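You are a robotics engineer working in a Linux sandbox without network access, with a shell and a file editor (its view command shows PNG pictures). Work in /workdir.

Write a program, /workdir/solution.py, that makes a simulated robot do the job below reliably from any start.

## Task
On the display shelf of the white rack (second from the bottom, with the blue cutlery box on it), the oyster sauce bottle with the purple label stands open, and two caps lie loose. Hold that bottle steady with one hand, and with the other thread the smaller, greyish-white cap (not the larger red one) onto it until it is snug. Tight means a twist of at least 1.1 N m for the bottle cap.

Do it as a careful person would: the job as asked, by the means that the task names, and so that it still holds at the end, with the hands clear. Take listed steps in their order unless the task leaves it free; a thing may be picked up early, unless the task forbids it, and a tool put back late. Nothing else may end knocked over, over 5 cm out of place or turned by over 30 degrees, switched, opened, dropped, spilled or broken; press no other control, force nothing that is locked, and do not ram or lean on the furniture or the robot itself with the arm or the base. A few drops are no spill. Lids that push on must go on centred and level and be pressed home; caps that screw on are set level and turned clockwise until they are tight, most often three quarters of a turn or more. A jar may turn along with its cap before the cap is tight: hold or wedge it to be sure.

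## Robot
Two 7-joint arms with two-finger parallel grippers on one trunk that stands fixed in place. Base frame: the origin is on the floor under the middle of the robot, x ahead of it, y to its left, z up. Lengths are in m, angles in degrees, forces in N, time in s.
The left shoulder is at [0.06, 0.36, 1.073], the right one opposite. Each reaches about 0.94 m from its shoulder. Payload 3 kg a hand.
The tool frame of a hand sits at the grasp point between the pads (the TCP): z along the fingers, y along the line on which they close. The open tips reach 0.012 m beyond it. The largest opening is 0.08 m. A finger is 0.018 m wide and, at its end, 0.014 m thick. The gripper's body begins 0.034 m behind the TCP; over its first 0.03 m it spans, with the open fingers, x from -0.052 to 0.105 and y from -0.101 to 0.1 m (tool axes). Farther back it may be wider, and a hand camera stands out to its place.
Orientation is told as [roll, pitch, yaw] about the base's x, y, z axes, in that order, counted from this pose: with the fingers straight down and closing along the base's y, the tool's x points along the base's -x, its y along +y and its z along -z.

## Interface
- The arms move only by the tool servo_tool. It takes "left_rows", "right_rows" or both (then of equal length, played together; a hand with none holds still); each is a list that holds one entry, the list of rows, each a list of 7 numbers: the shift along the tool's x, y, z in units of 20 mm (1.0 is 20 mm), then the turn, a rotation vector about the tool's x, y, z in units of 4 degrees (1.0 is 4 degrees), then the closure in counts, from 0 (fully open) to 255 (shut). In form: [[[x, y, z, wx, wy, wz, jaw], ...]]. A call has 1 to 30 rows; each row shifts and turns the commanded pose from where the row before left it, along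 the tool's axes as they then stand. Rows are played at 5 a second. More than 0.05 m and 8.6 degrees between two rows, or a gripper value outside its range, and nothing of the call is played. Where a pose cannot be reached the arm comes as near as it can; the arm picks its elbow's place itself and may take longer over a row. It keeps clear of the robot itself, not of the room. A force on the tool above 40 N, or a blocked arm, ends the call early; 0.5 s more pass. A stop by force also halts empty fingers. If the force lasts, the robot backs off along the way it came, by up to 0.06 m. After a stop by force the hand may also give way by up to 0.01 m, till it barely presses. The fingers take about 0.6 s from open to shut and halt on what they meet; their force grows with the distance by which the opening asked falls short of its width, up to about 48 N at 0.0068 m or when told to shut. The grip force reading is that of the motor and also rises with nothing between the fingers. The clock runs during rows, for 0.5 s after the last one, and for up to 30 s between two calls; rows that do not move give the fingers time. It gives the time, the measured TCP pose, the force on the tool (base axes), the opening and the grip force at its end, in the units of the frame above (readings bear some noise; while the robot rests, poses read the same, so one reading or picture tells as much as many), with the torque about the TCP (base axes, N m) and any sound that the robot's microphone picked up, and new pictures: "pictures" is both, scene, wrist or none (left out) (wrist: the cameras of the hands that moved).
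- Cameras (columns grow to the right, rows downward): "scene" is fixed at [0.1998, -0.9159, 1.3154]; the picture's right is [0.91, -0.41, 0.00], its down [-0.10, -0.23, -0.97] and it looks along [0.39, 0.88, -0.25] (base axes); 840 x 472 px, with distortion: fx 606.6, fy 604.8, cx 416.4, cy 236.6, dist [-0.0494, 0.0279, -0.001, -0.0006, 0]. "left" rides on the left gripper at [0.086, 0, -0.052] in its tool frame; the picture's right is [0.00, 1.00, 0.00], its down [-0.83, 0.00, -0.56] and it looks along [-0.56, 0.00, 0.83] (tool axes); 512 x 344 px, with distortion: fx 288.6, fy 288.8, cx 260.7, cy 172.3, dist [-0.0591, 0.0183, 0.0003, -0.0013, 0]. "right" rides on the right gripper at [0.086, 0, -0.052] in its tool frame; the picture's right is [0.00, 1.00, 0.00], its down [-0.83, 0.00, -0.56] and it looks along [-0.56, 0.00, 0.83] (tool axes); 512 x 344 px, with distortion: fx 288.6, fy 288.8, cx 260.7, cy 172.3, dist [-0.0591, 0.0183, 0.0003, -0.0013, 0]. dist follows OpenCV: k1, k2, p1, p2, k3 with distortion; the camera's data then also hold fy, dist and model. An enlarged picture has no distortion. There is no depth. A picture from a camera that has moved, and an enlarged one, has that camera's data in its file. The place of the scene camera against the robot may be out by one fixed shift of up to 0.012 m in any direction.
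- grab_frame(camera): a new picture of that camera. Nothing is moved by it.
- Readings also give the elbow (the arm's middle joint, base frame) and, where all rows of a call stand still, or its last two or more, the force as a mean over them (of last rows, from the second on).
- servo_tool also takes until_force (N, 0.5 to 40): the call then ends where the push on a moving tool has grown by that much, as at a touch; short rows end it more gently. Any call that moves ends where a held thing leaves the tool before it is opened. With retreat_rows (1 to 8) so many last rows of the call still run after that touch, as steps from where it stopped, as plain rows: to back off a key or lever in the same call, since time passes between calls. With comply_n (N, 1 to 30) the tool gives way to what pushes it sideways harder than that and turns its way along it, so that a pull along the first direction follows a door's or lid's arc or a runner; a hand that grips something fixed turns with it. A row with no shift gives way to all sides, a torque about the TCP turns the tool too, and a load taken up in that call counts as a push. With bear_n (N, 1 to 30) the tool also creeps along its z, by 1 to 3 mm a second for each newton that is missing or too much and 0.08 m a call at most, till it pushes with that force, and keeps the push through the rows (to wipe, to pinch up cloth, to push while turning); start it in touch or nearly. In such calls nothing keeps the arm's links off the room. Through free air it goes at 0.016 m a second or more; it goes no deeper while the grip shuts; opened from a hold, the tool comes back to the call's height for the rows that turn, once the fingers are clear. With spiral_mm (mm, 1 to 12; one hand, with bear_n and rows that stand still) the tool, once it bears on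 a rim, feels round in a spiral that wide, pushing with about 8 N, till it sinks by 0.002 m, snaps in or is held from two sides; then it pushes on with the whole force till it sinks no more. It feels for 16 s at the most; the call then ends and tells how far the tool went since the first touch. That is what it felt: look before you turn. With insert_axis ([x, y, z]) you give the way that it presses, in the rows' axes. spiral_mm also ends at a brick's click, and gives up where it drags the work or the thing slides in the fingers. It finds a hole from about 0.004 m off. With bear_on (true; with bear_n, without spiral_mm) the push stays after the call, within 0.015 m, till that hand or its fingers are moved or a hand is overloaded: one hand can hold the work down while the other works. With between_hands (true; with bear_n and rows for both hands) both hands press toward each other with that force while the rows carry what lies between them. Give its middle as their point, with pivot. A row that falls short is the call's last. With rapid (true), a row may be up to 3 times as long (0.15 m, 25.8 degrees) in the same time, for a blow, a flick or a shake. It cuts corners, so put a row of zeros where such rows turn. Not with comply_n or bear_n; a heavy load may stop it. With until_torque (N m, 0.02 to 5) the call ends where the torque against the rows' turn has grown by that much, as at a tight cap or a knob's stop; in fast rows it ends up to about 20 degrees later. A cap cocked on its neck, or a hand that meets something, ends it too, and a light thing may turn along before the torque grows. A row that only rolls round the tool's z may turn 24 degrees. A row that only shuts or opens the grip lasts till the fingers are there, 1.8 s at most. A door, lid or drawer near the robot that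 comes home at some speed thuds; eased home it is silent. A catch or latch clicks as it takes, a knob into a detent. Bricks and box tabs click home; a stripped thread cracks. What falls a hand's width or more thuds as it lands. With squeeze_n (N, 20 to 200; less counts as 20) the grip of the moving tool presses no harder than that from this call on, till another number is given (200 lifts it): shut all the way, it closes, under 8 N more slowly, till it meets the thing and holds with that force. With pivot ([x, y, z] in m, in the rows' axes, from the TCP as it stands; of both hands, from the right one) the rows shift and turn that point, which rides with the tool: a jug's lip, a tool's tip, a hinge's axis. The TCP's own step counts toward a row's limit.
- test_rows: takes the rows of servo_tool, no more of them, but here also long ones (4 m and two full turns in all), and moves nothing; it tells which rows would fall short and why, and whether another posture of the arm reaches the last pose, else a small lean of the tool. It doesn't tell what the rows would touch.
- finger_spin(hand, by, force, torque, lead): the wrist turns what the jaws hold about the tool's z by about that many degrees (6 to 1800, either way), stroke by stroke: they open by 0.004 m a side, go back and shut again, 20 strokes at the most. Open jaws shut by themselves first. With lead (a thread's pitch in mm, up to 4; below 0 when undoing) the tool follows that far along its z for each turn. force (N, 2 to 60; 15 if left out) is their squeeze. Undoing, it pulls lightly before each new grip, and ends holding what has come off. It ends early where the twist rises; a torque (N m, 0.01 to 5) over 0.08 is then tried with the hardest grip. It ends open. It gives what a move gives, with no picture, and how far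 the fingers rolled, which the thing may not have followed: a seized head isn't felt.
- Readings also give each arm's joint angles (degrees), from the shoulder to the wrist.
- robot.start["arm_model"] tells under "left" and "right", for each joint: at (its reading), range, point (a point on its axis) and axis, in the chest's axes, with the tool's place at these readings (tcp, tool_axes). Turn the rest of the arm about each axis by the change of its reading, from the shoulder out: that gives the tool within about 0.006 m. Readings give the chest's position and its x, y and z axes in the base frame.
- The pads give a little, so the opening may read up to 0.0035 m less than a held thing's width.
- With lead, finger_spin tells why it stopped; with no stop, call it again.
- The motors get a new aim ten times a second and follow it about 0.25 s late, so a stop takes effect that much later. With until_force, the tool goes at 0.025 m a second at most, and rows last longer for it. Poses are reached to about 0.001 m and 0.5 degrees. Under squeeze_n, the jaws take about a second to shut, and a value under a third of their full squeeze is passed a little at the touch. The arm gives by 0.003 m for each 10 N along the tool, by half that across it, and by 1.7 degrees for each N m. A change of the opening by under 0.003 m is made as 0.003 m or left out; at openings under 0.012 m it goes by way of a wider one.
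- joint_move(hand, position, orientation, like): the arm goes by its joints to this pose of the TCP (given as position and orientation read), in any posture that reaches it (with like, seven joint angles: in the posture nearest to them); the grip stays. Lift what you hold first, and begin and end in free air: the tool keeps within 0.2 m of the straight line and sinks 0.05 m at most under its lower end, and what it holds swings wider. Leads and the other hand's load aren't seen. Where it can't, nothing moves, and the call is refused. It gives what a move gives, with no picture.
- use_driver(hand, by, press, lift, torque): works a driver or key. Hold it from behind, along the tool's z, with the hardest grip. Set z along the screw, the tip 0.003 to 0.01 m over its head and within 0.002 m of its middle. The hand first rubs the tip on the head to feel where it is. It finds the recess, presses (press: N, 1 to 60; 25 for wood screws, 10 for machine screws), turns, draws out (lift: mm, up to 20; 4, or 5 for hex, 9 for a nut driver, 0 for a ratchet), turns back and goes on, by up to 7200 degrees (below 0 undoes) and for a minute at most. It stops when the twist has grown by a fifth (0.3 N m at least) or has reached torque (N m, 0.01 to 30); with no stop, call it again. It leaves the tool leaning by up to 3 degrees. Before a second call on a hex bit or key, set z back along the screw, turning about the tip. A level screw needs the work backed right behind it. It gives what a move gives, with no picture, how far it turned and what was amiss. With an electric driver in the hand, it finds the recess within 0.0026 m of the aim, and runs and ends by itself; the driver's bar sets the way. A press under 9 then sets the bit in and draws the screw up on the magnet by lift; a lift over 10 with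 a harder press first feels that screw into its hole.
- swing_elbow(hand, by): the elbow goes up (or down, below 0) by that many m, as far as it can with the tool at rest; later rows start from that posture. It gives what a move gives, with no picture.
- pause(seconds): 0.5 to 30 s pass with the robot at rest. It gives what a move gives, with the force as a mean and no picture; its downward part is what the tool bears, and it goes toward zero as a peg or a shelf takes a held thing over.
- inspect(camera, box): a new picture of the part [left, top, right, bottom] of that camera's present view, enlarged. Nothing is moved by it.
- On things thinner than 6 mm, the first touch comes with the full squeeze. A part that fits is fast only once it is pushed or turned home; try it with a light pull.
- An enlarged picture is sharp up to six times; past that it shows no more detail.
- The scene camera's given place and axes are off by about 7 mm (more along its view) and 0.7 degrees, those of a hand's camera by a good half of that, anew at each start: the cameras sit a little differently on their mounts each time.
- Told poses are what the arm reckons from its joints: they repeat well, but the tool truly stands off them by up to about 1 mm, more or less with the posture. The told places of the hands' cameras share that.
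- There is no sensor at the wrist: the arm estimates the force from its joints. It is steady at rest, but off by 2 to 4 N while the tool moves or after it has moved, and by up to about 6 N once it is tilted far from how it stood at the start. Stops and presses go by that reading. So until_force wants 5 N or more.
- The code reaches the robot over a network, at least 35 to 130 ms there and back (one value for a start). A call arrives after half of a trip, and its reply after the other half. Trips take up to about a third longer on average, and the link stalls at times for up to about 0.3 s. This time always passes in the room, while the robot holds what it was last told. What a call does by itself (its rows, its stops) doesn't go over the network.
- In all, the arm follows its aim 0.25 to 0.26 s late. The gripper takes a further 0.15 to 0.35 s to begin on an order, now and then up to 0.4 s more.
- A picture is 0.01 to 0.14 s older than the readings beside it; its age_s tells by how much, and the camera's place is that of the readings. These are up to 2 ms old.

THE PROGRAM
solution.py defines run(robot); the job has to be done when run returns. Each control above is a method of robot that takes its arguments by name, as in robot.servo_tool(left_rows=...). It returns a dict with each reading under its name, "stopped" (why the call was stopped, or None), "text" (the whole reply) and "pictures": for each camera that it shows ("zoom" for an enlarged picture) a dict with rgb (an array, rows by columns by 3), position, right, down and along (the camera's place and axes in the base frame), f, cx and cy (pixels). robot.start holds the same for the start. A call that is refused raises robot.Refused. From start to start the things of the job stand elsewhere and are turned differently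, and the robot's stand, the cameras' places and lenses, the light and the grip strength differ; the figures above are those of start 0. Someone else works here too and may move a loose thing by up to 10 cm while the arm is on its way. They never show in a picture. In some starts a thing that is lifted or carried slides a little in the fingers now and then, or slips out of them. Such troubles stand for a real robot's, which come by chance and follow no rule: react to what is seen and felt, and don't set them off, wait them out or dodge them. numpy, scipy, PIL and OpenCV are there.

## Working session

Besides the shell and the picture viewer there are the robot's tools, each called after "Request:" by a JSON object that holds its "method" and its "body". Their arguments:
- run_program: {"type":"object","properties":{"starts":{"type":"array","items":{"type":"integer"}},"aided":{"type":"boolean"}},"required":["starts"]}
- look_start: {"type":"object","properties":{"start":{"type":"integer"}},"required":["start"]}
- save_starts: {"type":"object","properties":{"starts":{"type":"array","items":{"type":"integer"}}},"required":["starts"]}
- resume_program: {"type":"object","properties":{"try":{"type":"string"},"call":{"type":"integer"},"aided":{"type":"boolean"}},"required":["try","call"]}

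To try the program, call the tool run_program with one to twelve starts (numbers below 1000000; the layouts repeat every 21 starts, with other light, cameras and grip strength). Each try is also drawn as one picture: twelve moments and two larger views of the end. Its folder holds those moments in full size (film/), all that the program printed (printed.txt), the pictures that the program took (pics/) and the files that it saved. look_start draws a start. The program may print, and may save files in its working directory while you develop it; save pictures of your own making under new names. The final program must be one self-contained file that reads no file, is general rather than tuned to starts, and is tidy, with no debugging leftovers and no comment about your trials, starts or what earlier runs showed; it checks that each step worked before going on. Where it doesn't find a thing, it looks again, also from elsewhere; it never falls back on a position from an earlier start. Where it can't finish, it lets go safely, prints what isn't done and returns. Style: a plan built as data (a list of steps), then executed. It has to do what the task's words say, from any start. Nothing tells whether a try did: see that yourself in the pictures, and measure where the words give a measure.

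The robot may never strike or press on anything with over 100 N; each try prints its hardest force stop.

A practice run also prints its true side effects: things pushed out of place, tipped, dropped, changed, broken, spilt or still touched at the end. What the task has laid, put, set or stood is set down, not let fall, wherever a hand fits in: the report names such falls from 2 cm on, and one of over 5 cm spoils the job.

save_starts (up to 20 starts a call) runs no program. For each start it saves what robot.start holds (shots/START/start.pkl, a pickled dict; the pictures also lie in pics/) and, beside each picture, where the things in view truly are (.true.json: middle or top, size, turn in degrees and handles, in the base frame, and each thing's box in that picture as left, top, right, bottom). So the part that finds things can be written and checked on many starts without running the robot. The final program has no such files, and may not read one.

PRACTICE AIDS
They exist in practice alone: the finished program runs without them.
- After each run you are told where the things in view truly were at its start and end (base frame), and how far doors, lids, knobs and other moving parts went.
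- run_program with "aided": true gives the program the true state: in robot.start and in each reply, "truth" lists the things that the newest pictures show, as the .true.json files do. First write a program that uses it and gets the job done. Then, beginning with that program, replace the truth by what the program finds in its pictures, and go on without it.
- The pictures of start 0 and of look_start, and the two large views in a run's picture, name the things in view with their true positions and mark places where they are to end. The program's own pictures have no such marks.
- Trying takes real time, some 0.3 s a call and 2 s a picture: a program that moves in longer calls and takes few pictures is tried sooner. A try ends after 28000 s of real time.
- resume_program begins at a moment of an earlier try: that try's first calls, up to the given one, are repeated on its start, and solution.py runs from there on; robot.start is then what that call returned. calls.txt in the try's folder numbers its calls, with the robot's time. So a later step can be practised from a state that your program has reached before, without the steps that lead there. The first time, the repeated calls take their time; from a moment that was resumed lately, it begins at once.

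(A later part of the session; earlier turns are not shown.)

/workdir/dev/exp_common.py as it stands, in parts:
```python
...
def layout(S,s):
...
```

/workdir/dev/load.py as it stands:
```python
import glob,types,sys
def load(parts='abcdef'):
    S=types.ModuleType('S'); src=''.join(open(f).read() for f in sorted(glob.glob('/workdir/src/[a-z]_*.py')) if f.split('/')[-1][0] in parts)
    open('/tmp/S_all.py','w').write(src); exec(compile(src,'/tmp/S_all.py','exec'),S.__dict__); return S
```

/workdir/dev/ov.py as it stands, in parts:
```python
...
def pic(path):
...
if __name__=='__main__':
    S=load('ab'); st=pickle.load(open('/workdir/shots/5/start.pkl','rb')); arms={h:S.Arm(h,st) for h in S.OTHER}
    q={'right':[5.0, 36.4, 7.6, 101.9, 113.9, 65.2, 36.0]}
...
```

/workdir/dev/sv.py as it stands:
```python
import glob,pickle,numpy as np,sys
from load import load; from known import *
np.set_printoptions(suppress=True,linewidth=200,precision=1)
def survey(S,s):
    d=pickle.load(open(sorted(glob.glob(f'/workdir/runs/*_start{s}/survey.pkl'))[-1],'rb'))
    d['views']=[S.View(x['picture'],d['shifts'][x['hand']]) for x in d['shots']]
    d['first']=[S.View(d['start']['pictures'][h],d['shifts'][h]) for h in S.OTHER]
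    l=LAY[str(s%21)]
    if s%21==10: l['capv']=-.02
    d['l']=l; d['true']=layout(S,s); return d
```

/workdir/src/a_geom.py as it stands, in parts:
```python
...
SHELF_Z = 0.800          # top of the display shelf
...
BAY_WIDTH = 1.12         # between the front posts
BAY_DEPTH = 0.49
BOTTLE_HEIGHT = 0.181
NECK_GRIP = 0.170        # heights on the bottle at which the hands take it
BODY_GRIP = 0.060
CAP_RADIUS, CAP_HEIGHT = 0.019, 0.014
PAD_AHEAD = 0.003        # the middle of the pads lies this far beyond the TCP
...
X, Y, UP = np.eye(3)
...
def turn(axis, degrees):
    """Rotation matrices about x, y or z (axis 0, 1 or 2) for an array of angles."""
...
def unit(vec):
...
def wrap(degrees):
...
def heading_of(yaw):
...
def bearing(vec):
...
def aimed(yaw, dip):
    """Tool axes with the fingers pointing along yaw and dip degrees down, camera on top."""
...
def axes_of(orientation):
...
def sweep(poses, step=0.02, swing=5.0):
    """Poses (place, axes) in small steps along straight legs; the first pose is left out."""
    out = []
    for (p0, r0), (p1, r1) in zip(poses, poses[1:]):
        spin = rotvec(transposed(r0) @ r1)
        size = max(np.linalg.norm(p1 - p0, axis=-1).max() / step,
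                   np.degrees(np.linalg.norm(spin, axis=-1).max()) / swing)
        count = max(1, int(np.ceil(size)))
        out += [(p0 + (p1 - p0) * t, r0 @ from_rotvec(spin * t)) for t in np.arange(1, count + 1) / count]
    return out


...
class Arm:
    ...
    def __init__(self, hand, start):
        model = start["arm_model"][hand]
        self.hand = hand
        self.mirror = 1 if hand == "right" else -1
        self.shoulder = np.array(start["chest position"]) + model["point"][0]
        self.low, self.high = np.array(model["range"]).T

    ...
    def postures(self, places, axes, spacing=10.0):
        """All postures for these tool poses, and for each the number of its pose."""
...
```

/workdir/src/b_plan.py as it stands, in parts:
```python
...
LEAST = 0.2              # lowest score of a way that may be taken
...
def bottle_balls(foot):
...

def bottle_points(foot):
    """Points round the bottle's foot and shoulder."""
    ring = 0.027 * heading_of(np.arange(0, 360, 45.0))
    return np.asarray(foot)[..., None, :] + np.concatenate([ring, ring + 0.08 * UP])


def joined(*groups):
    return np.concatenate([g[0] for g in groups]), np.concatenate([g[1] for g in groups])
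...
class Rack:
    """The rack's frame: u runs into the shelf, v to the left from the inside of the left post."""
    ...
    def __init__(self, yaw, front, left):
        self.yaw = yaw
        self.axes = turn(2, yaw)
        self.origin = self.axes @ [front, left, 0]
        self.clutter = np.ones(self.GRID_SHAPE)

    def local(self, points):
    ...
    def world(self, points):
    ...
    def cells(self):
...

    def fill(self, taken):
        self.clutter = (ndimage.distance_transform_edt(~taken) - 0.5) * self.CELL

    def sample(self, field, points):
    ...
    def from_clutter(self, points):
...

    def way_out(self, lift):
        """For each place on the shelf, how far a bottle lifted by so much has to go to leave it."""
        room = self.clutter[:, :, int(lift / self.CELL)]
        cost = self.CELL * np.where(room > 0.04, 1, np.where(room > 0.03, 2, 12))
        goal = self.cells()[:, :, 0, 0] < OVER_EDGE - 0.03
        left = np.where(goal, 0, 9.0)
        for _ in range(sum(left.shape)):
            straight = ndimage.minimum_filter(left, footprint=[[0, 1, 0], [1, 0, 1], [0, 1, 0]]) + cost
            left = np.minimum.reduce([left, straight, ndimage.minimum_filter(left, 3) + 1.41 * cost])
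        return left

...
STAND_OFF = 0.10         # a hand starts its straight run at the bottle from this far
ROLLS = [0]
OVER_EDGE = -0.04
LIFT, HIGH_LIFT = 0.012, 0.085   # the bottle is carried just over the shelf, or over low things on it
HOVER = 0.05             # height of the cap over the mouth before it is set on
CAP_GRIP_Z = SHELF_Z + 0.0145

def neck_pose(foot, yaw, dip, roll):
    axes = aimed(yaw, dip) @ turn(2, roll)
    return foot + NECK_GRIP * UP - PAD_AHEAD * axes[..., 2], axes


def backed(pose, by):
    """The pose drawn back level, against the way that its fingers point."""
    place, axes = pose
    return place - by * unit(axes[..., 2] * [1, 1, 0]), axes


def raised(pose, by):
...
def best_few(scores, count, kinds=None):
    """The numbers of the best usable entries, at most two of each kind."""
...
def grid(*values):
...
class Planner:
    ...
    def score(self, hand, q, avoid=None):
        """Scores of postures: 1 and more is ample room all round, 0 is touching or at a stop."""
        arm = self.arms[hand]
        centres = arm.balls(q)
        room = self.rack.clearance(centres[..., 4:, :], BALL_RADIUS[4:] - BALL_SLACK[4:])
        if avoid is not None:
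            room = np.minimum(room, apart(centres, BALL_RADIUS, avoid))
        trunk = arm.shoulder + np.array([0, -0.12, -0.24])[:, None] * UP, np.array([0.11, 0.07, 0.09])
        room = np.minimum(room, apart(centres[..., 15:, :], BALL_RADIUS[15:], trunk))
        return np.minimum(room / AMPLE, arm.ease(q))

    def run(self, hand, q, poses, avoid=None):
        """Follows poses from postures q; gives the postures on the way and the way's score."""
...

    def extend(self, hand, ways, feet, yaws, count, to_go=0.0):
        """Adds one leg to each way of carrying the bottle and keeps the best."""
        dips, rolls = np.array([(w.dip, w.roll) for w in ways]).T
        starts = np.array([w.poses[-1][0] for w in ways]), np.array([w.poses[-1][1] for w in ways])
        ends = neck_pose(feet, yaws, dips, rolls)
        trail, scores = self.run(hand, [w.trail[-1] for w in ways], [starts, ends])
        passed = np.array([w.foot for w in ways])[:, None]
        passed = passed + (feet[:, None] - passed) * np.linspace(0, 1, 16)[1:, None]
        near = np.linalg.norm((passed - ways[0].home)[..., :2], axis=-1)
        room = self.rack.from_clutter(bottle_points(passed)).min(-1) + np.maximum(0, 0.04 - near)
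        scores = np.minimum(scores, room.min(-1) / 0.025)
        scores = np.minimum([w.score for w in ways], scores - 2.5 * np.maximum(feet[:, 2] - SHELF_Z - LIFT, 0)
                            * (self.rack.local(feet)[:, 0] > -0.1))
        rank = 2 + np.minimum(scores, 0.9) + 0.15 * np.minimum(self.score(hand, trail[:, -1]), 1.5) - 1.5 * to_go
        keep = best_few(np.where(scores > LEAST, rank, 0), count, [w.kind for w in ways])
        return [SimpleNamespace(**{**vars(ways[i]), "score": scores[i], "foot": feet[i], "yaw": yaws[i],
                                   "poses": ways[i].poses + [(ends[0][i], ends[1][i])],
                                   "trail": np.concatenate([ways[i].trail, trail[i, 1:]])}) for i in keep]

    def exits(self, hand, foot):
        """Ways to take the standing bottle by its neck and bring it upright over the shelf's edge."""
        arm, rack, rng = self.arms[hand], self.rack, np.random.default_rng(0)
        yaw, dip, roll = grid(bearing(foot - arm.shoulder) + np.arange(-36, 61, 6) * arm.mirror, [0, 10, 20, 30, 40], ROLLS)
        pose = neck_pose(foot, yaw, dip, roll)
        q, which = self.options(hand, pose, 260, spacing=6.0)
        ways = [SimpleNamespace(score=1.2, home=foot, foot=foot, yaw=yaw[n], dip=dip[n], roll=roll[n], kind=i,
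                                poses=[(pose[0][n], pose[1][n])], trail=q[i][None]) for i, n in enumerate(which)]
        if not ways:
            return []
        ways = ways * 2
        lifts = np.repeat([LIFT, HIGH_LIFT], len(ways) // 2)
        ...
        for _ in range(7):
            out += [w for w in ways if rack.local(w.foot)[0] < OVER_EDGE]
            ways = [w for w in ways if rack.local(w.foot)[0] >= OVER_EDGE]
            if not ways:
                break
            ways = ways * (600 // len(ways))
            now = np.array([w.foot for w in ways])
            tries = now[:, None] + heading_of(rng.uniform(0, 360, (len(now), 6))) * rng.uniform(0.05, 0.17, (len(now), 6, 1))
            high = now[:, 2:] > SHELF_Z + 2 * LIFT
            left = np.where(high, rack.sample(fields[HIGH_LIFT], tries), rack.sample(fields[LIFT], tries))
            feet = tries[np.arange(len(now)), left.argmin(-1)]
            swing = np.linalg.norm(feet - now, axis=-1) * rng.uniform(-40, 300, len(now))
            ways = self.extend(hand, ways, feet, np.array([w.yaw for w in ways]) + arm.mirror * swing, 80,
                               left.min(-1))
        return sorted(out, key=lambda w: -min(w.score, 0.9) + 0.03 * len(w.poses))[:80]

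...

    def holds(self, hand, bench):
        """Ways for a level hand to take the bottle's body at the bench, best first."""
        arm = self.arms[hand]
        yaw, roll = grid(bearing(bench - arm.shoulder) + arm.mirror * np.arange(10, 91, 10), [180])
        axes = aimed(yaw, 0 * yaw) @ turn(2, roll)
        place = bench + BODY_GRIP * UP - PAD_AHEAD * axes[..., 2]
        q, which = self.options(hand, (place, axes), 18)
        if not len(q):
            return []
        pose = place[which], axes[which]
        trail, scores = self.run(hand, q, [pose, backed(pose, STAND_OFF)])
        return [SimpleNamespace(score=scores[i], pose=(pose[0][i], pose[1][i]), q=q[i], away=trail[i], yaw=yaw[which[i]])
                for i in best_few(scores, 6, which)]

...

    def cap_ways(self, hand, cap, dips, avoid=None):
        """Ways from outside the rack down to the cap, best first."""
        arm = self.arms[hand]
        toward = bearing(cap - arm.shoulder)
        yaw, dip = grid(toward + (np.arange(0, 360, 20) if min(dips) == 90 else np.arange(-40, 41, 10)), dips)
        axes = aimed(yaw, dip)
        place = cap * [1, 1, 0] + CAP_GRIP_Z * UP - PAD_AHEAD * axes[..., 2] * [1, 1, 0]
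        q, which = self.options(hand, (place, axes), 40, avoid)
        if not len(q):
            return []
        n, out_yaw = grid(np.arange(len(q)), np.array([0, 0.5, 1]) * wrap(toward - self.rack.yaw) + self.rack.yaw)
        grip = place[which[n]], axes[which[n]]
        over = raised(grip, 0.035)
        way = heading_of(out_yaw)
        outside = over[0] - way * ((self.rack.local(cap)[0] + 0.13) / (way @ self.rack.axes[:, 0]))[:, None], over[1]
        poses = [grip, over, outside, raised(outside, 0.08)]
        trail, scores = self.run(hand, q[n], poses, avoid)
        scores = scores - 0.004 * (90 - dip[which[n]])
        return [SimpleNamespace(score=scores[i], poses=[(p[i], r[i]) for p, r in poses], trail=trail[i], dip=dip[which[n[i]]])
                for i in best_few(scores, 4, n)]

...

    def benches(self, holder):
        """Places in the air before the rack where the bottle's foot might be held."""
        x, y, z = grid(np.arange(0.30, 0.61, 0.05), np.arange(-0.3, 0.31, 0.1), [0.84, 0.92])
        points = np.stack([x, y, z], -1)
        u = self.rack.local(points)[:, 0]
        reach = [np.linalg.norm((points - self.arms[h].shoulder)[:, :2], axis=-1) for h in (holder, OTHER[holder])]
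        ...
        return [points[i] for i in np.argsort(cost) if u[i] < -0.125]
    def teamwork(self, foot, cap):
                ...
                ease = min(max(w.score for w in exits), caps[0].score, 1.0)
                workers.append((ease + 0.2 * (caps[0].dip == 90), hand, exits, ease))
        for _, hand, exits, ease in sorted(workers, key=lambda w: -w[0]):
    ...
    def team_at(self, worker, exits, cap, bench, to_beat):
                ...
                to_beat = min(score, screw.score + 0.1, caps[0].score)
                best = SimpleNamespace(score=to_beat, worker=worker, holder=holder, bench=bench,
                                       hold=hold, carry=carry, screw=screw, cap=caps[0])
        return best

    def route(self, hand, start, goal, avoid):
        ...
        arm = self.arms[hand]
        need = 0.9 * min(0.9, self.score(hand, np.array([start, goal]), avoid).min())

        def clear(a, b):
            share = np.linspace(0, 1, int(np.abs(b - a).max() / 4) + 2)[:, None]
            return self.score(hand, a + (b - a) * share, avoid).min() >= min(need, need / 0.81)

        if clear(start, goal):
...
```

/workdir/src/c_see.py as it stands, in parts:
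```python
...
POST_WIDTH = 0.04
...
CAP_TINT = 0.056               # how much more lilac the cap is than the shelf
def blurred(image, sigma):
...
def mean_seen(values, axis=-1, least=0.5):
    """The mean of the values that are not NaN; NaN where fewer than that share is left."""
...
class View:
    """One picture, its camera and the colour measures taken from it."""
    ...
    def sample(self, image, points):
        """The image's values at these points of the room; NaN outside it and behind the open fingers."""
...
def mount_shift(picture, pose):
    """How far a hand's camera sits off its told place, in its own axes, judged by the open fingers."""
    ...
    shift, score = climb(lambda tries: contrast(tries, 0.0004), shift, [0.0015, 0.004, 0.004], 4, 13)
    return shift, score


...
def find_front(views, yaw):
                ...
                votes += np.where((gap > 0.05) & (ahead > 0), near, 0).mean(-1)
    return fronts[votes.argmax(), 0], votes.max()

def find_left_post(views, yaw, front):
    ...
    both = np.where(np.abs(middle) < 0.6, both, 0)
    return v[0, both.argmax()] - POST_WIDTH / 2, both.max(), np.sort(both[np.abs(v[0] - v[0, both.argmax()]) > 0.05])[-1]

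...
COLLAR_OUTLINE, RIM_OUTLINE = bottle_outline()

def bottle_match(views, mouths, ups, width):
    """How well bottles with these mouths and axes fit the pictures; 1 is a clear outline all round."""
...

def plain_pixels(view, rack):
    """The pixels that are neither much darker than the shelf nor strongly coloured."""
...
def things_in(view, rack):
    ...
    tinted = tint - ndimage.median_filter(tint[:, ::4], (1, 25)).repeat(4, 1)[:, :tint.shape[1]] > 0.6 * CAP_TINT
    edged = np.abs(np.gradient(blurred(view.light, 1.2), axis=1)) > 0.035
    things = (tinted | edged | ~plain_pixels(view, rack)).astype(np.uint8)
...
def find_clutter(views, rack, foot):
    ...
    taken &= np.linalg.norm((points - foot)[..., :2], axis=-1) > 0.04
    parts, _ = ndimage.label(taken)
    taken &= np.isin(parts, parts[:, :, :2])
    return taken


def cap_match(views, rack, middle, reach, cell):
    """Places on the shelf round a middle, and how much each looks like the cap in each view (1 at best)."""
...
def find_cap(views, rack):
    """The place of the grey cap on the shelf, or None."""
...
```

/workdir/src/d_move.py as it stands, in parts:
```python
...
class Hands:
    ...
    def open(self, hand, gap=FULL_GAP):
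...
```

```bash
cd /workdir; python3 - <<'E'
import pickle; st=pickle.load(open('shots/5/start.pkl','rb')); print(st['arm_model']['right']['range'], st['arm_model']['left']['range'])
s=open('src/b_plan.py').read()

# ---- rack: floor map for the carried bottle
s=s.replace('''def bottle_points(foot):
    """Points round the bottle's foot and shoulder."""
    ring = 0.027 * heading_of(np.arange(0, 360, 45.0))
    return np.asarray(foot)[..., None, :] + np.concatenate([ring, ring + 0.08 * UP])


''','')
s=s.replace('''        self.clutter = np.ones(self.GRID_SHAPE)
''','''        self.clutter = np.ones(self.GRID_SHAPE)     # distance from the other things on the shelf
        self.passage = np.ones(self.GRID_SHAPE[:2])   # room round a bottle that is carried low
''')
s=s.replace('''    def fill(self, taken):
        self.clutter = (ndimage.distance_transform_edt(~taken) - 0.5) * self.CELL
''','''    def fill(self, taken, cap):
        self.clutter = (ndimage.distance_transform_edt(~taken) - 0.5) * self.CELL
        spots = self.cells()[:, :, 0]
        from_cap = np.linalg.norm((spots - self.local(cap))[..., :2], axis=-1) - CAP_RADIUS
        self.passage = np.minimum.reduce([self.clutter.min(-1), from_cap, -spots[..., 1]]) - BOTTLE_RADIUS
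''')
s=s.replace('''    def way_out(self, lift):
        """For each place on the shelf, how far a bottle lifted by so much has to go to leave it."""
        room = self.clutter[:, :, int(lift / self.CELL)]
        cost = self.CELL * np.where(room > 0.04, 1, np.where(room > 0.03, 2, 12))
''','''    def way_out(self):
        """For each place on the shelf, how far the bottle has to go to leave it."""
        cost = self.CELL * np.where(self.passage > 0.018, 1, np.where(self.passage > 0.008, 2, 12))
''')
s=s.replace('''LIFT, HIGH_LIFT = 0.012, 0.085   # the bottle is carried just over the shelf, or over low things on it
''','''LIFT = 0.015             # the bottle is carried just over the shelf
''').replace("ROLLS = [0]\n","").replace("HOVER = 0.05             # height of the cap over the mouth before it is set on","HOVER = 0.062            # height of the TCP over the mouth while the hand looks at it")
s=s.replace('''def neck_pose(foot, yaw, dip, roll):
    axes = aimed(yaw, dip) @ turn(2, roll)
''','''def neck_pose(foot, yaw, dip):
    axes = aimed(yaw, dip)
''')
s=s.replace('''        dips, rolls = np.array([(w.dip, w.roll) for w in ways]).T
        starts = np.array([w.poses[-1][0] for w in ways]), np.array([w.poses[-1][1] for w in ways])
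        ends = neck_pose(feet, yaws, dips, rolls)
''','''        starts = np.array([w.poses[-1][0] for w in ways]), np.array([w.poses[-1][1] for w in ways])
        ends = neck_pose(feet, yaws, np.array([w.dip for w in ways]))
''')
s=s.replace('''        near = np.linalg.norm((passed - ways[0].home)[..., :2], axis=-1)
        room = self.rack.from_clutter(bottle_points(passed)).min(-1) + np.maximum(0, 0.04 - near)
        scores = np.minimum(scores, room.min(-1) / 0.025)
        scores = np.minimum([w.score for w in ways], scores - 2.5 * np.maximum(feet[:, 2] - SHELF_Z - LIFT, 0)
                            * (self.rack.local(feet)[:, 0] > -0.1))
''','''        gone = np.linalg.norm((passed - ways[0].home)[..., :2], axis=-1)
        cramped = max(0, 0.02 - self.rack.sample(self.rack.passage, ways[0].home[None])[0])
        room = self.rack.sample(self.rack.passage, passed) + cramped * np.maximum(0, 1 - gone / 0.08)
        room = np.where(self.rack.local(passed)[..., 0] < OVER_EDGE, 1, room)
        scores = np.minimum.reduce([scores, room.min(-1) / 0.025, [w.score for w in ways]])
''')
i=s.index("        yaw, dip, roll = grid(bearing(foot"); j=s.index("        out = []\n        for _ in range(7)")
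s=s[:i]+'''        yaw, dip = grid(bearing(foot - arm.shoulder) + np.arange(-36, 61, 6) * arm.mirror, [0, 10, 20, 30, 40])
        pose = neck_pose(foot, yaw, dip)
        q, which = self.options(hand, pose, 260, spacing=6.0)
        ways = [SimpleNamespace(score=1.2, home=foot, foot=foot, yaw=yaw[n], dip=dip[n], kind=i,
                                poses=[(pose[0][n], pose[1][n])], trail=q[i][None]) for i, n in enumerate(which)]
        for back in (0, 0.045):
            if ways:
                yaws = np.array([w.yaw for w in ways])
                ways = self.extend(hand, ways, foot + LIFT * UP - back * heading_of(yaws), yaws, 200)
        to_go = rack.way_out()
'''+s[j:]
s=s.replace('''            high = now[:, 2:] > SHELF_Z + 2 * LIFT
            left = np.where(high, rack.sample(fields[HIGH_LIFT], tries), rack.sample(fields[LIFT], tries))
''','''            left = rack.sample(to_go, tries)
''')
s=s.replace('''    def holds(self, hand, bench):''','''    def retreat(self, hand, carry, avoid):
        """The best way for the open hand from the standing bottle's neck to outside the rack."""
        grip = carry.poses[0]
        clear = backed(grip, STAND_OFF)
        first, near = self.run(hand, carry.trail[0], [grip, clear], avoid)
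        depth = (self.rack.local(clear[0])[0] + 0.08) / np.cos(np.radians(carry.yaws[0] - self.rack.yaw))
        later = [pose for pose in carry.poses[3:] if (pose[0] - clear[0]) @ grip[1][:, 2] < 0.03]
        ways = []
        for poses in [[backed(clear, np.clip(depth, 0.04, 0.6))]] + [later[k:] for k in range(len(later))]:
            trail, score = self.run(hand, first[-1], [clear] + poses, joined(avoid, bottle_balls(carry.home)))
            ways.append(SimpleNamespace(score=min(score, near, 0.9) - 0.03 * len(poses), poses=poses, q=trail[-1]))
        return max(ways, key=lambda way: way.score)

    def holds(self, hand, bench):'''.replace("carry.yaws[0]","bearing(grip[1][:, 2])"))

i=s.index("    def cap_ways("); j=s.index("    def benches(")
s=s[:i]+'''    def cap_ways(self, hand, cap, dips, avoid=None, quarters=(0,)):
        """Ways from the cap to outside the rack, best first; the hand may turn by quarters over the cap."""
        arm = self.arms[hand]
        toward = bearing(cap - arm.shoulder)
        yaw, dip = grid(toward + (np.arange(0, 360, 20) if min(dips) == 90 else np.arange(-40, 41, 10)), dips)
        place, axes = cap_pose(cap, aimed(yaw, dip))
        q, which = self.options(hand, (place, axes), 40, avoid)
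        if not len(q):
            return []
        n, out_yaw, quarter = grid(np.arange(len(q)), np.array([0, 0.5, 1]) * wrap(toward - self.rack.yaw), quarters)
        grip = place[which[n]], axes[which[n]]
        over = raised(grip, 0.035)
        way = heading_of(out_yaw + self.rack.yaw)
        outside = over[0] - way * ((self.rack.local(cap)[0] + 0.13) / (way @ self.rack.axes[:, 0]))[:, None], over[1]
        poses = [grip, over, outside, raised(outside, 0.08)]
        trail, scores = self.run(hand, q[n], poses, avoid)
        if any(quarters):
            scores = np.minimum(scores, self.run(hand, q[n], [grip, (grip[0], grip[1] @ turn(2, quarter))], avoid)[1])
        scores = scores - 0.004 * (90 - dip[which[n]])
        return [SimpleNamespace(score=scores[i], poses=[(p[i], r[i]) for p, r in poses], q=trail[i, -1], quarter=quarter[i])
                for i in best_few(scores, 4, n)]

    def any_cap_ways(self, hand, cap, avoid=None):
        """Ways that centre the cap between the fingers; failing those, ways that can bring it nearer."""
        centring = self.cap_ways(hand, cap, [90], avoid, (-90, 90))
        if centring and centring[0].score > 0.4:
            return centring
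        plain = self.cap_ways(hand, cap, [90], avoid) + self.cap_ways(hand, cap, [80, 70, 62], avoid)
        return sorted(plain, key=lambda way: -way.score)

    def cap_move(self, hand, q, grip, avoid):
        """The best place near the shelf's edge to which the held cap can go, to be centred there."""
        here = self.rack.local(grip[0])
        best, best_score = None, LEAST
        for u, v in zip(*grid([0.035, 0.07], here[1] + np.arange(-0.12, 0.13, 0.04))):
            spot = self.rack.world([u, v, SHELF_Z])
            there = cap_pose(spot, grip[1])
            room = self.rack.from_clutter(np.linspace(grip[0], there[0], 12)).min() - CAP_RADIUS
            score = min(room / 0.03, self.run(hand, q, [grip, raised(grip, 0.02), raised(there, 0.02), there], avoid)[1])
            if score > best_score:
                score = min([score] + [way.score for way in self.cap_ways(hand, spot, [90], avoid, (-90, 90))[:1]] or [0]) \\
                    if False else min(score, max([way.score for way in self.cap_ways(hand, spot, [90], avoid, (-90, 90))], default=0))
            if score > best_score:
                best, best_score = spot, score
        return best

'''+s[j:]
s=s.replace('''min([score] + [way.score for way in self.cap_ways(hand, spot, [90], avoid, (-90, 90))[:1]] or [0]) \\
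                    if False else ''','')
s=s.replace('''def backed(pose, by):''','''def cap_pose(cap, axes):
    return cap * [1, 1, 0] + CAP_GRIP_Z * UP - PAD_AHEAD * axes[..., 2] * [1, 1, 0], axes


def backed(pose, by):''')
s=s.replace("workers.append((ease + 0.2 * (caps[0].dip == 90), hand, exits, ease))","workers.append((ease + 0.2 * (caps[0].quarter != 0), hand, exits, ease))")
s=s.replace('''                best = SimpleNamespace(score=to_beat, worker=worker, holder=holder, bench=bench,
                                       hold=hold, carry=carry, screw=screw, cap=caps[0])
''','''                best = SimpleNamespace(score=to_beat, worker=worker, holder=holder, bench=bench,
                                       hold=hold, carry=carry, screw=screw, cap=caps[0])
''')
s=s.replace('''        need = 0.9 * min(0.9, self.score(hand, np.array([start, goal]), avoid).min())

        def clear(a, b):
            share = np.linspace(0, 1, int(np.abs(b - a).max() / 4) + 2)[:, None]
            return self.score(hand, a + (b - a) * share, avoid).min() >= min(need, need / 0.81)
''','''        ends = np.array([start, goal])
        at_ends = self.score(hand, ends, avoid) - 0.1

        def clear(a, b):
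            q = np.linspace(a, b, int(np.abs(b - a).max() / 4) + 2)
            need = np.minimum((at_ends + np.abs(q[:, None] - ends).max(-1) / 80).min(-1), 0.75)
            return (self.score(hand, q, avoid) >= need).all()
''')
s=s.replace('''        arm = self.arms[hand]
        ends = np.array([start, goal])''','''        arm = self.arms[hand]
        ends = np.array([start, goal])''')
s=s.replace('''    def extend(self, hand, ways''','''    def station(self, hand, q, spot, dip, avoid):
        """The nearest good posture for looking into the bay from about this spot of the rack's frame."""
        back, aside, lean = grid([0, 0.04, 0.08], [0, -0.04, 0.04, -0.08, 0.08, -0.14, 0.14], [0, -6, 6])
        places = spot + np.column_stack([-back, aside, 0 * back]) @ self.rack.axes.T
        axes = aimed(self.rack.yaw - 25 * (places @ self.rack.axes[:, 1]), dip + lean) @ turn(2, 180)
        options, which = self.arms[hand].postures(places, axes)
        if not len(options):
            return None
        scores = self.score(hand, options, avoid)
        cost = (2 * back + 2 * np.abs(aside) + 0.01 * np.abs(lean))[which] + 0.0015 * np.abs(options - q).sum(-1)
        best = np.where(scores > 0.6, np.minimum(scores, 1) - cost - 0.002 * np.abs(options[:, 2]), -9).argmax()
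        return options[best] if scores[best] > 0.6 else None

    def extend(self, hand, ways''')
open('src/b_plan.py','w').write(s)

s=open('src/a_geom.py').read()
s=s.replace("BOTTLE_HEIGHT = 0.181\n","BOTTLE_RADIUS, BOTTLE_HEIGHT = 0.027, 0.181\n")
open('src/a_geom.py','w').write(s)

s=open('src/c_see.py').read()
i=s.index("def bottle_match("); j=s.index("def plain_pixels")
s=s[:i]+'''def outlines(view, mouths, ups, capped):
    """For bottles with these mouths and axes: each image that shows an outline, with its points and normals."""
    sideways = unit(np.cross(view.place - mouths, ups))
    axes = np.stack([sideways, np.cross(ups, sideways), ups + 0 * sideways], -2)
    feet = (mouths - BOTTLE_HEIGHT * ups)[..., None, :]
    parts = [(view.purple / 0.19, COLLAR_OUTLINE)] + [(-view.light / 0.8, RIM_OUTLINE)] * (not capped)
    return [(image, feet + outline[:, 0] @ axes, outline[:, 1] @ axes) for image, outline in parts]


def bottle_match(views, mouths, capped=False):
    """How well upright bottles with these mouths fit the pictures; 1 is a clear outline all round."""
    matches = []
    for view in views:
        reach = 0.002 + 0.008 * np.linalg.norm(view.place - mouths, axis=-1)[:, None, None]
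        steps = [view.sample(image, points - reach * normals) - view.sample(image, points + reach * normals)
                 for image, points, normals in outlines(view, mouths, UP, capped)]
        matches.append(mean_seen(np.clip(np.concatenate(steps, -1), -0.3, 1), least=0.4))
    return np.nan_to_num(mean_seen(np.array(matches), 0, 0.3))


def fit_bottle(views, mouth, height_doubt=0.0002, tilt_doubt=0.0002, capped=False):
    """The bottle's mouth and axis from the exact edges of its outline, given the mouth within a few mm."""
    doubts = np.array([0.02, 0.02, height_doubt, tilt_doubt, tilt_doubt])
    change = np.zeros(5)

    def placed(view, change):
        return outlines(view, mouth + change[:3], unit(UP + [*change[3:], 0]), capped)

    for reach in (0.006, 0.003, 0.002):
        edges = []
        for view in views:
            steps = np.linspace(-1, 1, 31) * (reach + 0.006 * np.linalg.norm(view.place - mouth))
            for image, points, normals in placed(view, change):
                profile = view.sample(image, points[:, None] + steps[:, None] * normals[:, None])
                fall = np.maximum(-np.gradient(np.nan_to_num(profile), axis=-1), 0) ** 2 + 1e-12
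                edge = points + (fall @ steps / fall.sum(-1))[:, None] * normals
                pixels = view.pixels(edge)
                across = unit(view.pixels(edge + 0.001 * normals) - pixels)
                weight = np.clip(profile[:, :5].mean(-1) - profile[:, -5:].mean(-1), 0, 1) * np.isfinite(profile).all(-1)
                edges.append((pixels, across * weight[:, None]))

        def misses(change):
            seen = [view.pixels(points) for view in views for _, points, _ in placed(view, change)]
            off = [((now - pixels) * across).sum(-1) for now, (pixels, across) in zip(seen, edges)]
            return np.nan_to_num(np.concatenate(off + [change / doubts]))

        change = optimize.least_squares(misses, change, x_scale=doubts, loss="soft_l1", f_scale=1.5, max_nfev=12).x
    return mouth + change[:3], unit(UP + [*change[3:], 0])


def find_mouth(views, mouths, capped=False):
    """Which of these places the upright bottle's mouth is at; None if it is at none of them."""
    collar = np.array([view.sample(view.purple, mouths - 0.04 * UP) for view in views])
    mouths = mouths[np.nan_to_num(mean_seen(collar, 0, 0.3)) > 0.12]
    matches = bottle_match(views, mouths, capped) if len(mouths) else np.zeros(1)
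    return mouths[matches.argmax()] if matches.max() > 0.4 else None


def find_bottle(views, rack, capped=False):
    """The foot of the bottle that stands on the shelf, or None."""
    u, v = grid(np.arange(0, BAY_DEPTH, 0.003), np.arange(-BAY_WIDTH, 0, 0.003))
    mouth = find_mouth(views, rack.world(np.column_stack([u, v, SHELF_Z + BOTTLE_HEIGHT + 0 * u])), capped)
    return None if mouth is None else fit_bottle(views, mouth, capped=capped)[0] * [1, 1, 0] + SHELF_Z * UP


def find_held_bottle(views, mouth, capped=False):
    """The mouth and axis of the bottle that a hand holds with its mouth at about this place, or None."""
    span = np.arange(-0.03, 0.031, 0.003)
    mouth = find_mouth(views, mouth + np.column_stack(grid(span, span, span[3:-3])), capped)
    return None if mouth is None else fit_bottle(views, mouth, 0.01, 0.1 if len(views) > 1 else 0.01, capped)


'''+s[j:]
s=s.replace('''    parts, _ = ndimage.label(taken)
    taken &= np.isin(parts, parts[:, :, :2])
    return taken
''','''    standing = ndimage.binary_opening(taken[:, :, :4].any(-1), np.ones((2, 2)))
    taken[:, :, :4] |= taken[:, :, 3:4]
    heights = np.cumprod(np.maximum.accumulate(taken[..., :4][..., ::-1], -1)[..., ::-1], -1).sum(-1) \\
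        + taken[..., 3] * np.cumprod(taken[..., 4:], -1).sum(-1)
    return np.arange(rack.GRID_SHAPE[2]) < (heights * standing)[..., None]
''')
s=s.replace('''    taken[:, :, :4] |= taken[:, :, 3:4]
    heights = np.cumprod(np.maximum.accumulate(taken[..., :4][..., ::-1], -1)[..., ::-1], -1).sum(-1) \\
        + taken[..., 3] * np.cumprod(taken[..., 4:], -1).sum(-1)
    return np.arange(rack.GRID_SHAPE[2]) < (heights * standing)[..., None]
''','''    for level in (2, 1, 0):
        taken[:, :, level] |= taken[:, :, level + 1]
    return np.logical_and.accumulate(taken, -1) & standing[..., None]
''')
s=s.replace("axis=1)) > 0.035","axis=1)) > 0.045")
i=s.index("def cap_match(")
s=s[:i]+'''def find_cap(views, rack, near=None):
    """The place of the grey cap on the shelf, or None. It is a disc more lilac than the shelf all round it."""
    cell = 0.003 if near is None else 0.0015
    low, high = ([-0.02, -BAY_WIDTH], [BAY_DEPTH, 0]) if near is None else rack.local(near)[:2] + [[-0.16], [0.16]]
    local = np.stack(np.meshgrid(*map(np.arange, low, high, [cell] * 2), SHELF_Z + CAP_HEIGHT / 2, indexing="ij"), -1)[:, :, 0]
    spots = rack.world(local)
    steps = np.arange(-round(0.04 / cell), round(0.04 / cell) + 1) * cell
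    radius, angle = np.hypot(steps, steps[:, None]), np.arctan2(steps, steps[:, None])
    ring = (radius > CAP_RADIUS + 0.004) & (radius < CAP_RADIUS + 0.017)
    shapes = [radius < CAP_RADIUS] + [ring & (np.cos(angle - way) > 0.5) for way in np.arange(6) * np.pi / 3]
    votes = np.zeros(spots.shape[:2])
    for view in views:
        plain = ndimage.minimum_filter(plain_pixels(view, rack), 5).astype(np.float32)
        plain = np.nan_to_num(view.sample(plain, spots)) * (local[..., 0] > 0.01)
        tint = np.nan_to_num(view.sample(view.lilac, spots))
        share, total = [np.array([cv2.filter2D(image, -1, shape / shape.sum(), borderType=cv2.BORDER_CONSTANT)
                                  for shape in shapes]) for image in (plain, plain * tint)]
        tints = np.where(share > 0.5, total / np.maximum(share, 0.5), np.nan)
        rises = np.where(share[0] > 0.75, tints[0] - tints[1:], np.nan) / CAP_TINT
        match = mean_seen(np.minimum(rises, 2.4 - rises), 0) - (np.fmax.reduce(rises) - np.fmin.reduce(rises)) / 2
        votes += np.nan_to_num(np.maximum(match, -0.2))
    votes = blurred(votes, 0.002 / cell)
    best = np.unravel_index(votes.argmax(), votes.shape)
    if DEBUG: print('   cap votes %.2f next %.2f of %d'%(votes[best],votes[np.linalg.norm(spots-spots[best],axis=-1)>.03].max(),len(views)))
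    return spots[best] * [1, 1, 0] + SHELF_Z * UP if votes[best] > 0.3 + 0.1 * len(views) else None
DEBUG = True
'''
s=s.replace("    return fronts[votes.argmax(), 0], votes.max()","    return fronts[votes.argmax(), 0] if votes.max() > 0.6 else None")
s=s.replace("    return v[0, both.argmax()] - POST_WIDTH / 2, both.max(), np.sort(both[np.abs(v[0] - v[0, both.argmax()]) > 0.05])[-1]","""    if DEBUG: print('   post',v[0, both.argmax()] - POST_WIDTH / 2,both.max(), np.sort(both[np.abs(v[0] - v[0, both.argmax()]) > 0.05])[-1])
    return v[0, both.argmax()] - POST_WIDTH / 2 if both.max() > 0.025 else None""")
s=s.replace("    return shift, score\n","    return shift if score > 0.3 else np.zeros(3)\n")
open('src/c_see.py','w').write(s)
E
cat > dev/t8.py <<'E'
from sv import *
import time
from ov import pic
np.set_printoptions(precision=2)
S=load('abc')
for s in (21,27,30,35,41):
    d=survey(S,s); kr,foot,cap=d['true']; rack=S.Rack(d['yaw'],d['front'],d['l']['capv']+.28); t=time.time()
    f=S.find_bottle(d['views'],rack); t1=time.time(); c=S.find_cap(d['views'],rack)
    print(s,(f-foot)*1000,(c-cap)*1000,'%.1f %.1f'%(t1-t,time.time()-t1))
st=pickle.load(open('/workdir/shots/5/start.pkl','rb'))
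sh={h:S.mount_shift(st['pictures'][h],(np.array(st[h+'_position']),S.axes_of(st[h+'_orientation']))) for h in S.OTHER}
V=lambda f:S.View(pic('/workdir/runs/'+f+'.png'),sh[f.split('_')[-1]])
rack=layout(S,5)[0]
print((S.find_bottle([V('008_start5/pics/015_right')],rack)-[.859,-.056,.8])*1000)
for f in ('008_start5/pics/033_right','008_start5/pics/026_left','009_start5/pics/055_right'):
    t=time.time(); m,u=S.find_held_bottle([V(f)],np.array([.45,.101,1.02])); print((m-[.45,.101,1.02])*1000,np.degrees(u[:2]),time.time()-t)
for f in ('008_start5/pics/040_right','009_start5/pics/044_right'):
    t=time.time(); c=S.find_cap([V(f)],rack,np.array([.75,-.06,.8])); print((c-[.736,-.053,.8])*1000,time.time()-t)
E
cd dev; python3 t8.py
```

```text
[[-164.0, 164.0], [-99.0, 99.0], [-164.0, 164.0], [6.0, 174.0], [-164.0, 164.0], [-33.0, 179.0], [-209.0, 119.0]] [[-164.0, 164.0], [-99.0, 99.0], [-164.0, 164.0], [6.0, 174.0], [-164.0, 164.0], [-33.0, 179.0], [-209.0, 119.0]]Traceback (most recent call last):
  File "/workdir/dev/t8.py", line 7, in <module>
    d=survey(S,s); kr,foot,cap=d['true']; rack=S.Rack(d['yaw'],d['front'],d['l']['capv']+.28); t=time.time()
  File "/workdir/dev/sv.py", line 10, in survey
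    d['l']=l; d['true']=layout(S,s); return d
                        ~~~~~~^^^^^
  File "/workdir/dev/known.py", line 14, in layout
    l=LAY[str(s%21)]; rack=known_rack(S,l)
                           ~~~~~~~~~~^^^^^
  File "/workdir/dev/known.py", line 12, in known_rack
    rack.fill(t); return rack
    ~~~~~~~~~^^^
TypeError: Rack.fill() missing 1 required positional argument: 'cap'
```

```bash
cd /workdir; ls -la . src dev runs | head -120; wc -l src/*.py
```

```text
.:
total 88
drwxr-xr-x  8 agent agent  4096 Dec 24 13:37 .
drwxr-xr-x 22 root  root   4096 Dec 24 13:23 ..
drwxr-xr-x  2 agent agent  4096 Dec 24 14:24 dev
drwxr-xr-x  2 agent agent  4096 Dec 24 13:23 pics
drwxr-xr-x 36 agent agent  4096 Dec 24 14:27 runs
drwxr-xr-x 23 agent agent  4096 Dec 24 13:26 shots
-rw-r--r--  1 agent agent 53893 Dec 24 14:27 solution.py
drwxr-xr-x  2 agent agent  4096 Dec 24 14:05 src
drwxr-xr-x  3 agent agent  4096 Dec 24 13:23 start0

dev:
total 21380
drwxr-xr-x 2 agent agent    4096 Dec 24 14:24 .
drwxr-xr-x 8 agent agent    4096 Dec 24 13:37 ..
-rw-r--r-- 1 agent agent    2623 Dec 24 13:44 exp1.py
-rw-r--r-- 1 agent agent     309 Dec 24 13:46 exp2.py
-rw-r--r-- 1 agent agent     760 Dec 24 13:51 exp3.py
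-rw-r--r-- 1 agent agent     475 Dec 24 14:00 exp4.py
-rw-r--r-- 1 agent agent    1864 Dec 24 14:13 exp5.py
-rw-r--r-- 1 agent agent     919 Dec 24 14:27 exp6.py
-rw-r--r-- 1 agent agent    6413 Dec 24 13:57 exp_common.py
-rw-r--r-- 1 agent agent    3358 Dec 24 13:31 kin.py
-rw-r--r-- 1 agent agent     878 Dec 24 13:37 known.py
-rw-r--r-- 1 agent agent    2824 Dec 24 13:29 layouts.json
-rw-r--r-- 1 agent agent     296 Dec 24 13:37 load.py
-rw-r--r-- 1 agent agent  101607 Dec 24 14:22 m.png
-rw-r--r-- 1 agent agent     845 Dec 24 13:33 m.py
-rwxr-xr-x 1 agent agent     106 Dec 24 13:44 mk.sh
-rw-r--r-- 1 agent agent     953 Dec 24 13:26 mont.py
-rw-r--r-- 1 agent agent     513 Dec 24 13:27 mont2.py
-rw-r--r-- 1 agent agent     463 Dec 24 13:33 ns.py
-rw-r--r-- 1 agent agent     442 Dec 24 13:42 ns2.py
-rw-r--r-- 1 agent agent 1990238 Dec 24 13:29 ortho.png
-rw-r--r-- 1 agent agent    1962 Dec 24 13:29 ortho.py
-rw-r--r-- 1 agent agent     340 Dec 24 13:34 ortho_p.py
-rw-r--r-- 1 agent agent    1258 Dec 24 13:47 ov.py
-rw-r--r-- 1 agent agent    1851 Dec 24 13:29 racks.py
-rw-r--r-- 1 agent agent 1899471 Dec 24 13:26 scene_0.png
-rw-r--r-- 1 agent agent 1852503 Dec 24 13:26 scene_12.png
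-rw-r--r-- 1 agent agent 2082745 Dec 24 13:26 scene_16.png
-rw-r--r-- 1 agent agent  522076 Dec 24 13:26 scene_20.png
-rw-r--r-- 1 agent agent 1882741 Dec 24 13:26 scene_4.png
-rw-r--r-- 1 agent agent 2054916 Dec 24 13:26 scene_8.png
-rw-r--r-- 1 agent agent    1933 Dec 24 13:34 sph.py
-rw-r--r-- 1 agent agent     511 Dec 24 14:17 sv.py
-rw-r--r-- 1 agent agent     420 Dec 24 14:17 t1.py
-rw-r--r-- 1 agent agent     571 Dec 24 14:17 t2.py
-rw-r--r-- 1 agent agent     771 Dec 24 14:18 t3.py
-rw-r--r-- 1 agent agent    1526 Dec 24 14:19 t4.py
-rw-r--r-- 1 agent agent    1114 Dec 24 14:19 t5.py
-rw-r--r-- 1 agent agent     713 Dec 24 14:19 t6.py
-rw-r--r-- 1 agent agent     747 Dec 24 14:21 t7.py
-rw-r--r-- 1 agent agent    1158 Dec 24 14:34 t8.py
-rw-r--r-- 1 agent agent     777 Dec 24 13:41 tdeep.py
-rw-r--r-- 1 agent agent     867 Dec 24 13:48 tplan.py
-rw-r--r-- 1 agent agent     940 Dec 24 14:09 tsee.py
-rw-r--r-- 1 agent agent 3099145 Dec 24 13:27 wrist_0.png
-rw-r--r-- 1 agent agent 3107777 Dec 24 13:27 wrist_14.png
-rw-r--r-- 1 agent agent 3130146 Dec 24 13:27 wrist_7.png

runs:
total 144
drwxr-xr-x 36 agent agent 4096 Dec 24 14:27 .
drwxr-xr-x  8 agent agent 4096 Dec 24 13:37 ..
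drwxr-xr-x  4 agent agent 4096 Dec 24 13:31 003_start0
drwxr-xr-x  4 agent agent 4096 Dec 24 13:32 004_start0
drwxr-xr-x  4 agent agent 4096 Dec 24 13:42 005_start0
drwxr-xr-x  4 agent agent 4096 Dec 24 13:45 006_start5
drwxr-xr-x  4 agent agent 4096 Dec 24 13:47 007_start5
drwxr-xr-x  4 agent agent 4096 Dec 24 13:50 008_start5
drwxr-xr-x  4 agent agent 4096 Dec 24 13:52 009_start5
drwxr-xr-x  4 agent agent 4096 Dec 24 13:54 010_start5
drwxr-xr-x  4 agent agent 4096 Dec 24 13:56 011_start5
drwxr-xr-x  4 agent agent 4096 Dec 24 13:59 012_start5
drwxr-xr-x  4 agent agent 4096 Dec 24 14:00 013_start5
drwxr-xr-x  4 agent agent 4096 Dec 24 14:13 014_start21
drwxr-xr-x  4 agent agent 4096 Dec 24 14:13 014_start23
drwxr-xr-x  4 agent agent 4096 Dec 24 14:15 015_start22
drwxr-xr-x  4 agent agent 4096 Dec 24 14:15 015_start24
drwxr-xr-x  4 agent agent 4096 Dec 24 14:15 015_start25
drwxr-xr-x  4 agent agent 4096 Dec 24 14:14 015_start26
drwxr-xr-x  4 agent agent 4096 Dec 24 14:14 015_start27
drwxr-xr-x  4 agent agent 4096 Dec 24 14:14 015_start28
drwxr-xr-x  4 agent agent 4096 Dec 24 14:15 015_start29
drwxr-xr-x  4 agent agent 4096 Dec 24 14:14 015_start30
drwxr-xr-x  4 agent agent 4096 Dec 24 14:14 015_start31
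drwxr-xr-x  4 agent agent 4096 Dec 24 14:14 015_start32
drwxr-xr-x  4 agent agent 4096 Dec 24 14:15 016_start33
drwxr-xr-x  4 agent agent 4096 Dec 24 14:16 016_start34
drwxr-xr-x  4 agent agent 4096 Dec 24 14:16 016_start35
drwxr-xr-x  4 agent agent 4096 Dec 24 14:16 016_start36
drwxr-xr-x  4 agent agent 4096 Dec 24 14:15 016_start37
drwxr-xr-x  4 agent agent 4096 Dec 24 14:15 016_start38
drwxr-xr-x  4 agent agent 4096 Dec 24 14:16 016_start39
drwxr-xr-x  4 agent agent 4096 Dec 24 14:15 016_start40
drwxr-xr-x  4 agent agent 4096 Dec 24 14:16 016_start41
drwxr-xr-x  4 agent agent 4096 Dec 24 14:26 017_start5
drwxr-xr-x  4 agent agent 4096 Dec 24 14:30 018_start5

src:
total 68
drwxr-xr-x 2 agent agent  4096 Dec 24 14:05 .
drwxr-xr-x 8 agent agent  4096 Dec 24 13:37 ..
-rw-r--r-- 1 agent agent  9364 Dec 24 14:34 a_geom.py
-rw-r--r-- 1 agent agent 22275 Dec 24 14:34 b_plan.py
-rw-r--r-- 1 agent agent 17887 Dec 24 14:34 c_see.py
-rw-r--r-- 1 agent agent  2672 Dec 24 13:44 d_move.py
  217 src/a_geom.py
  420 src/b_plan.py
  315 src/c_see.py
   68 src/d_move.py
 1020 total
```

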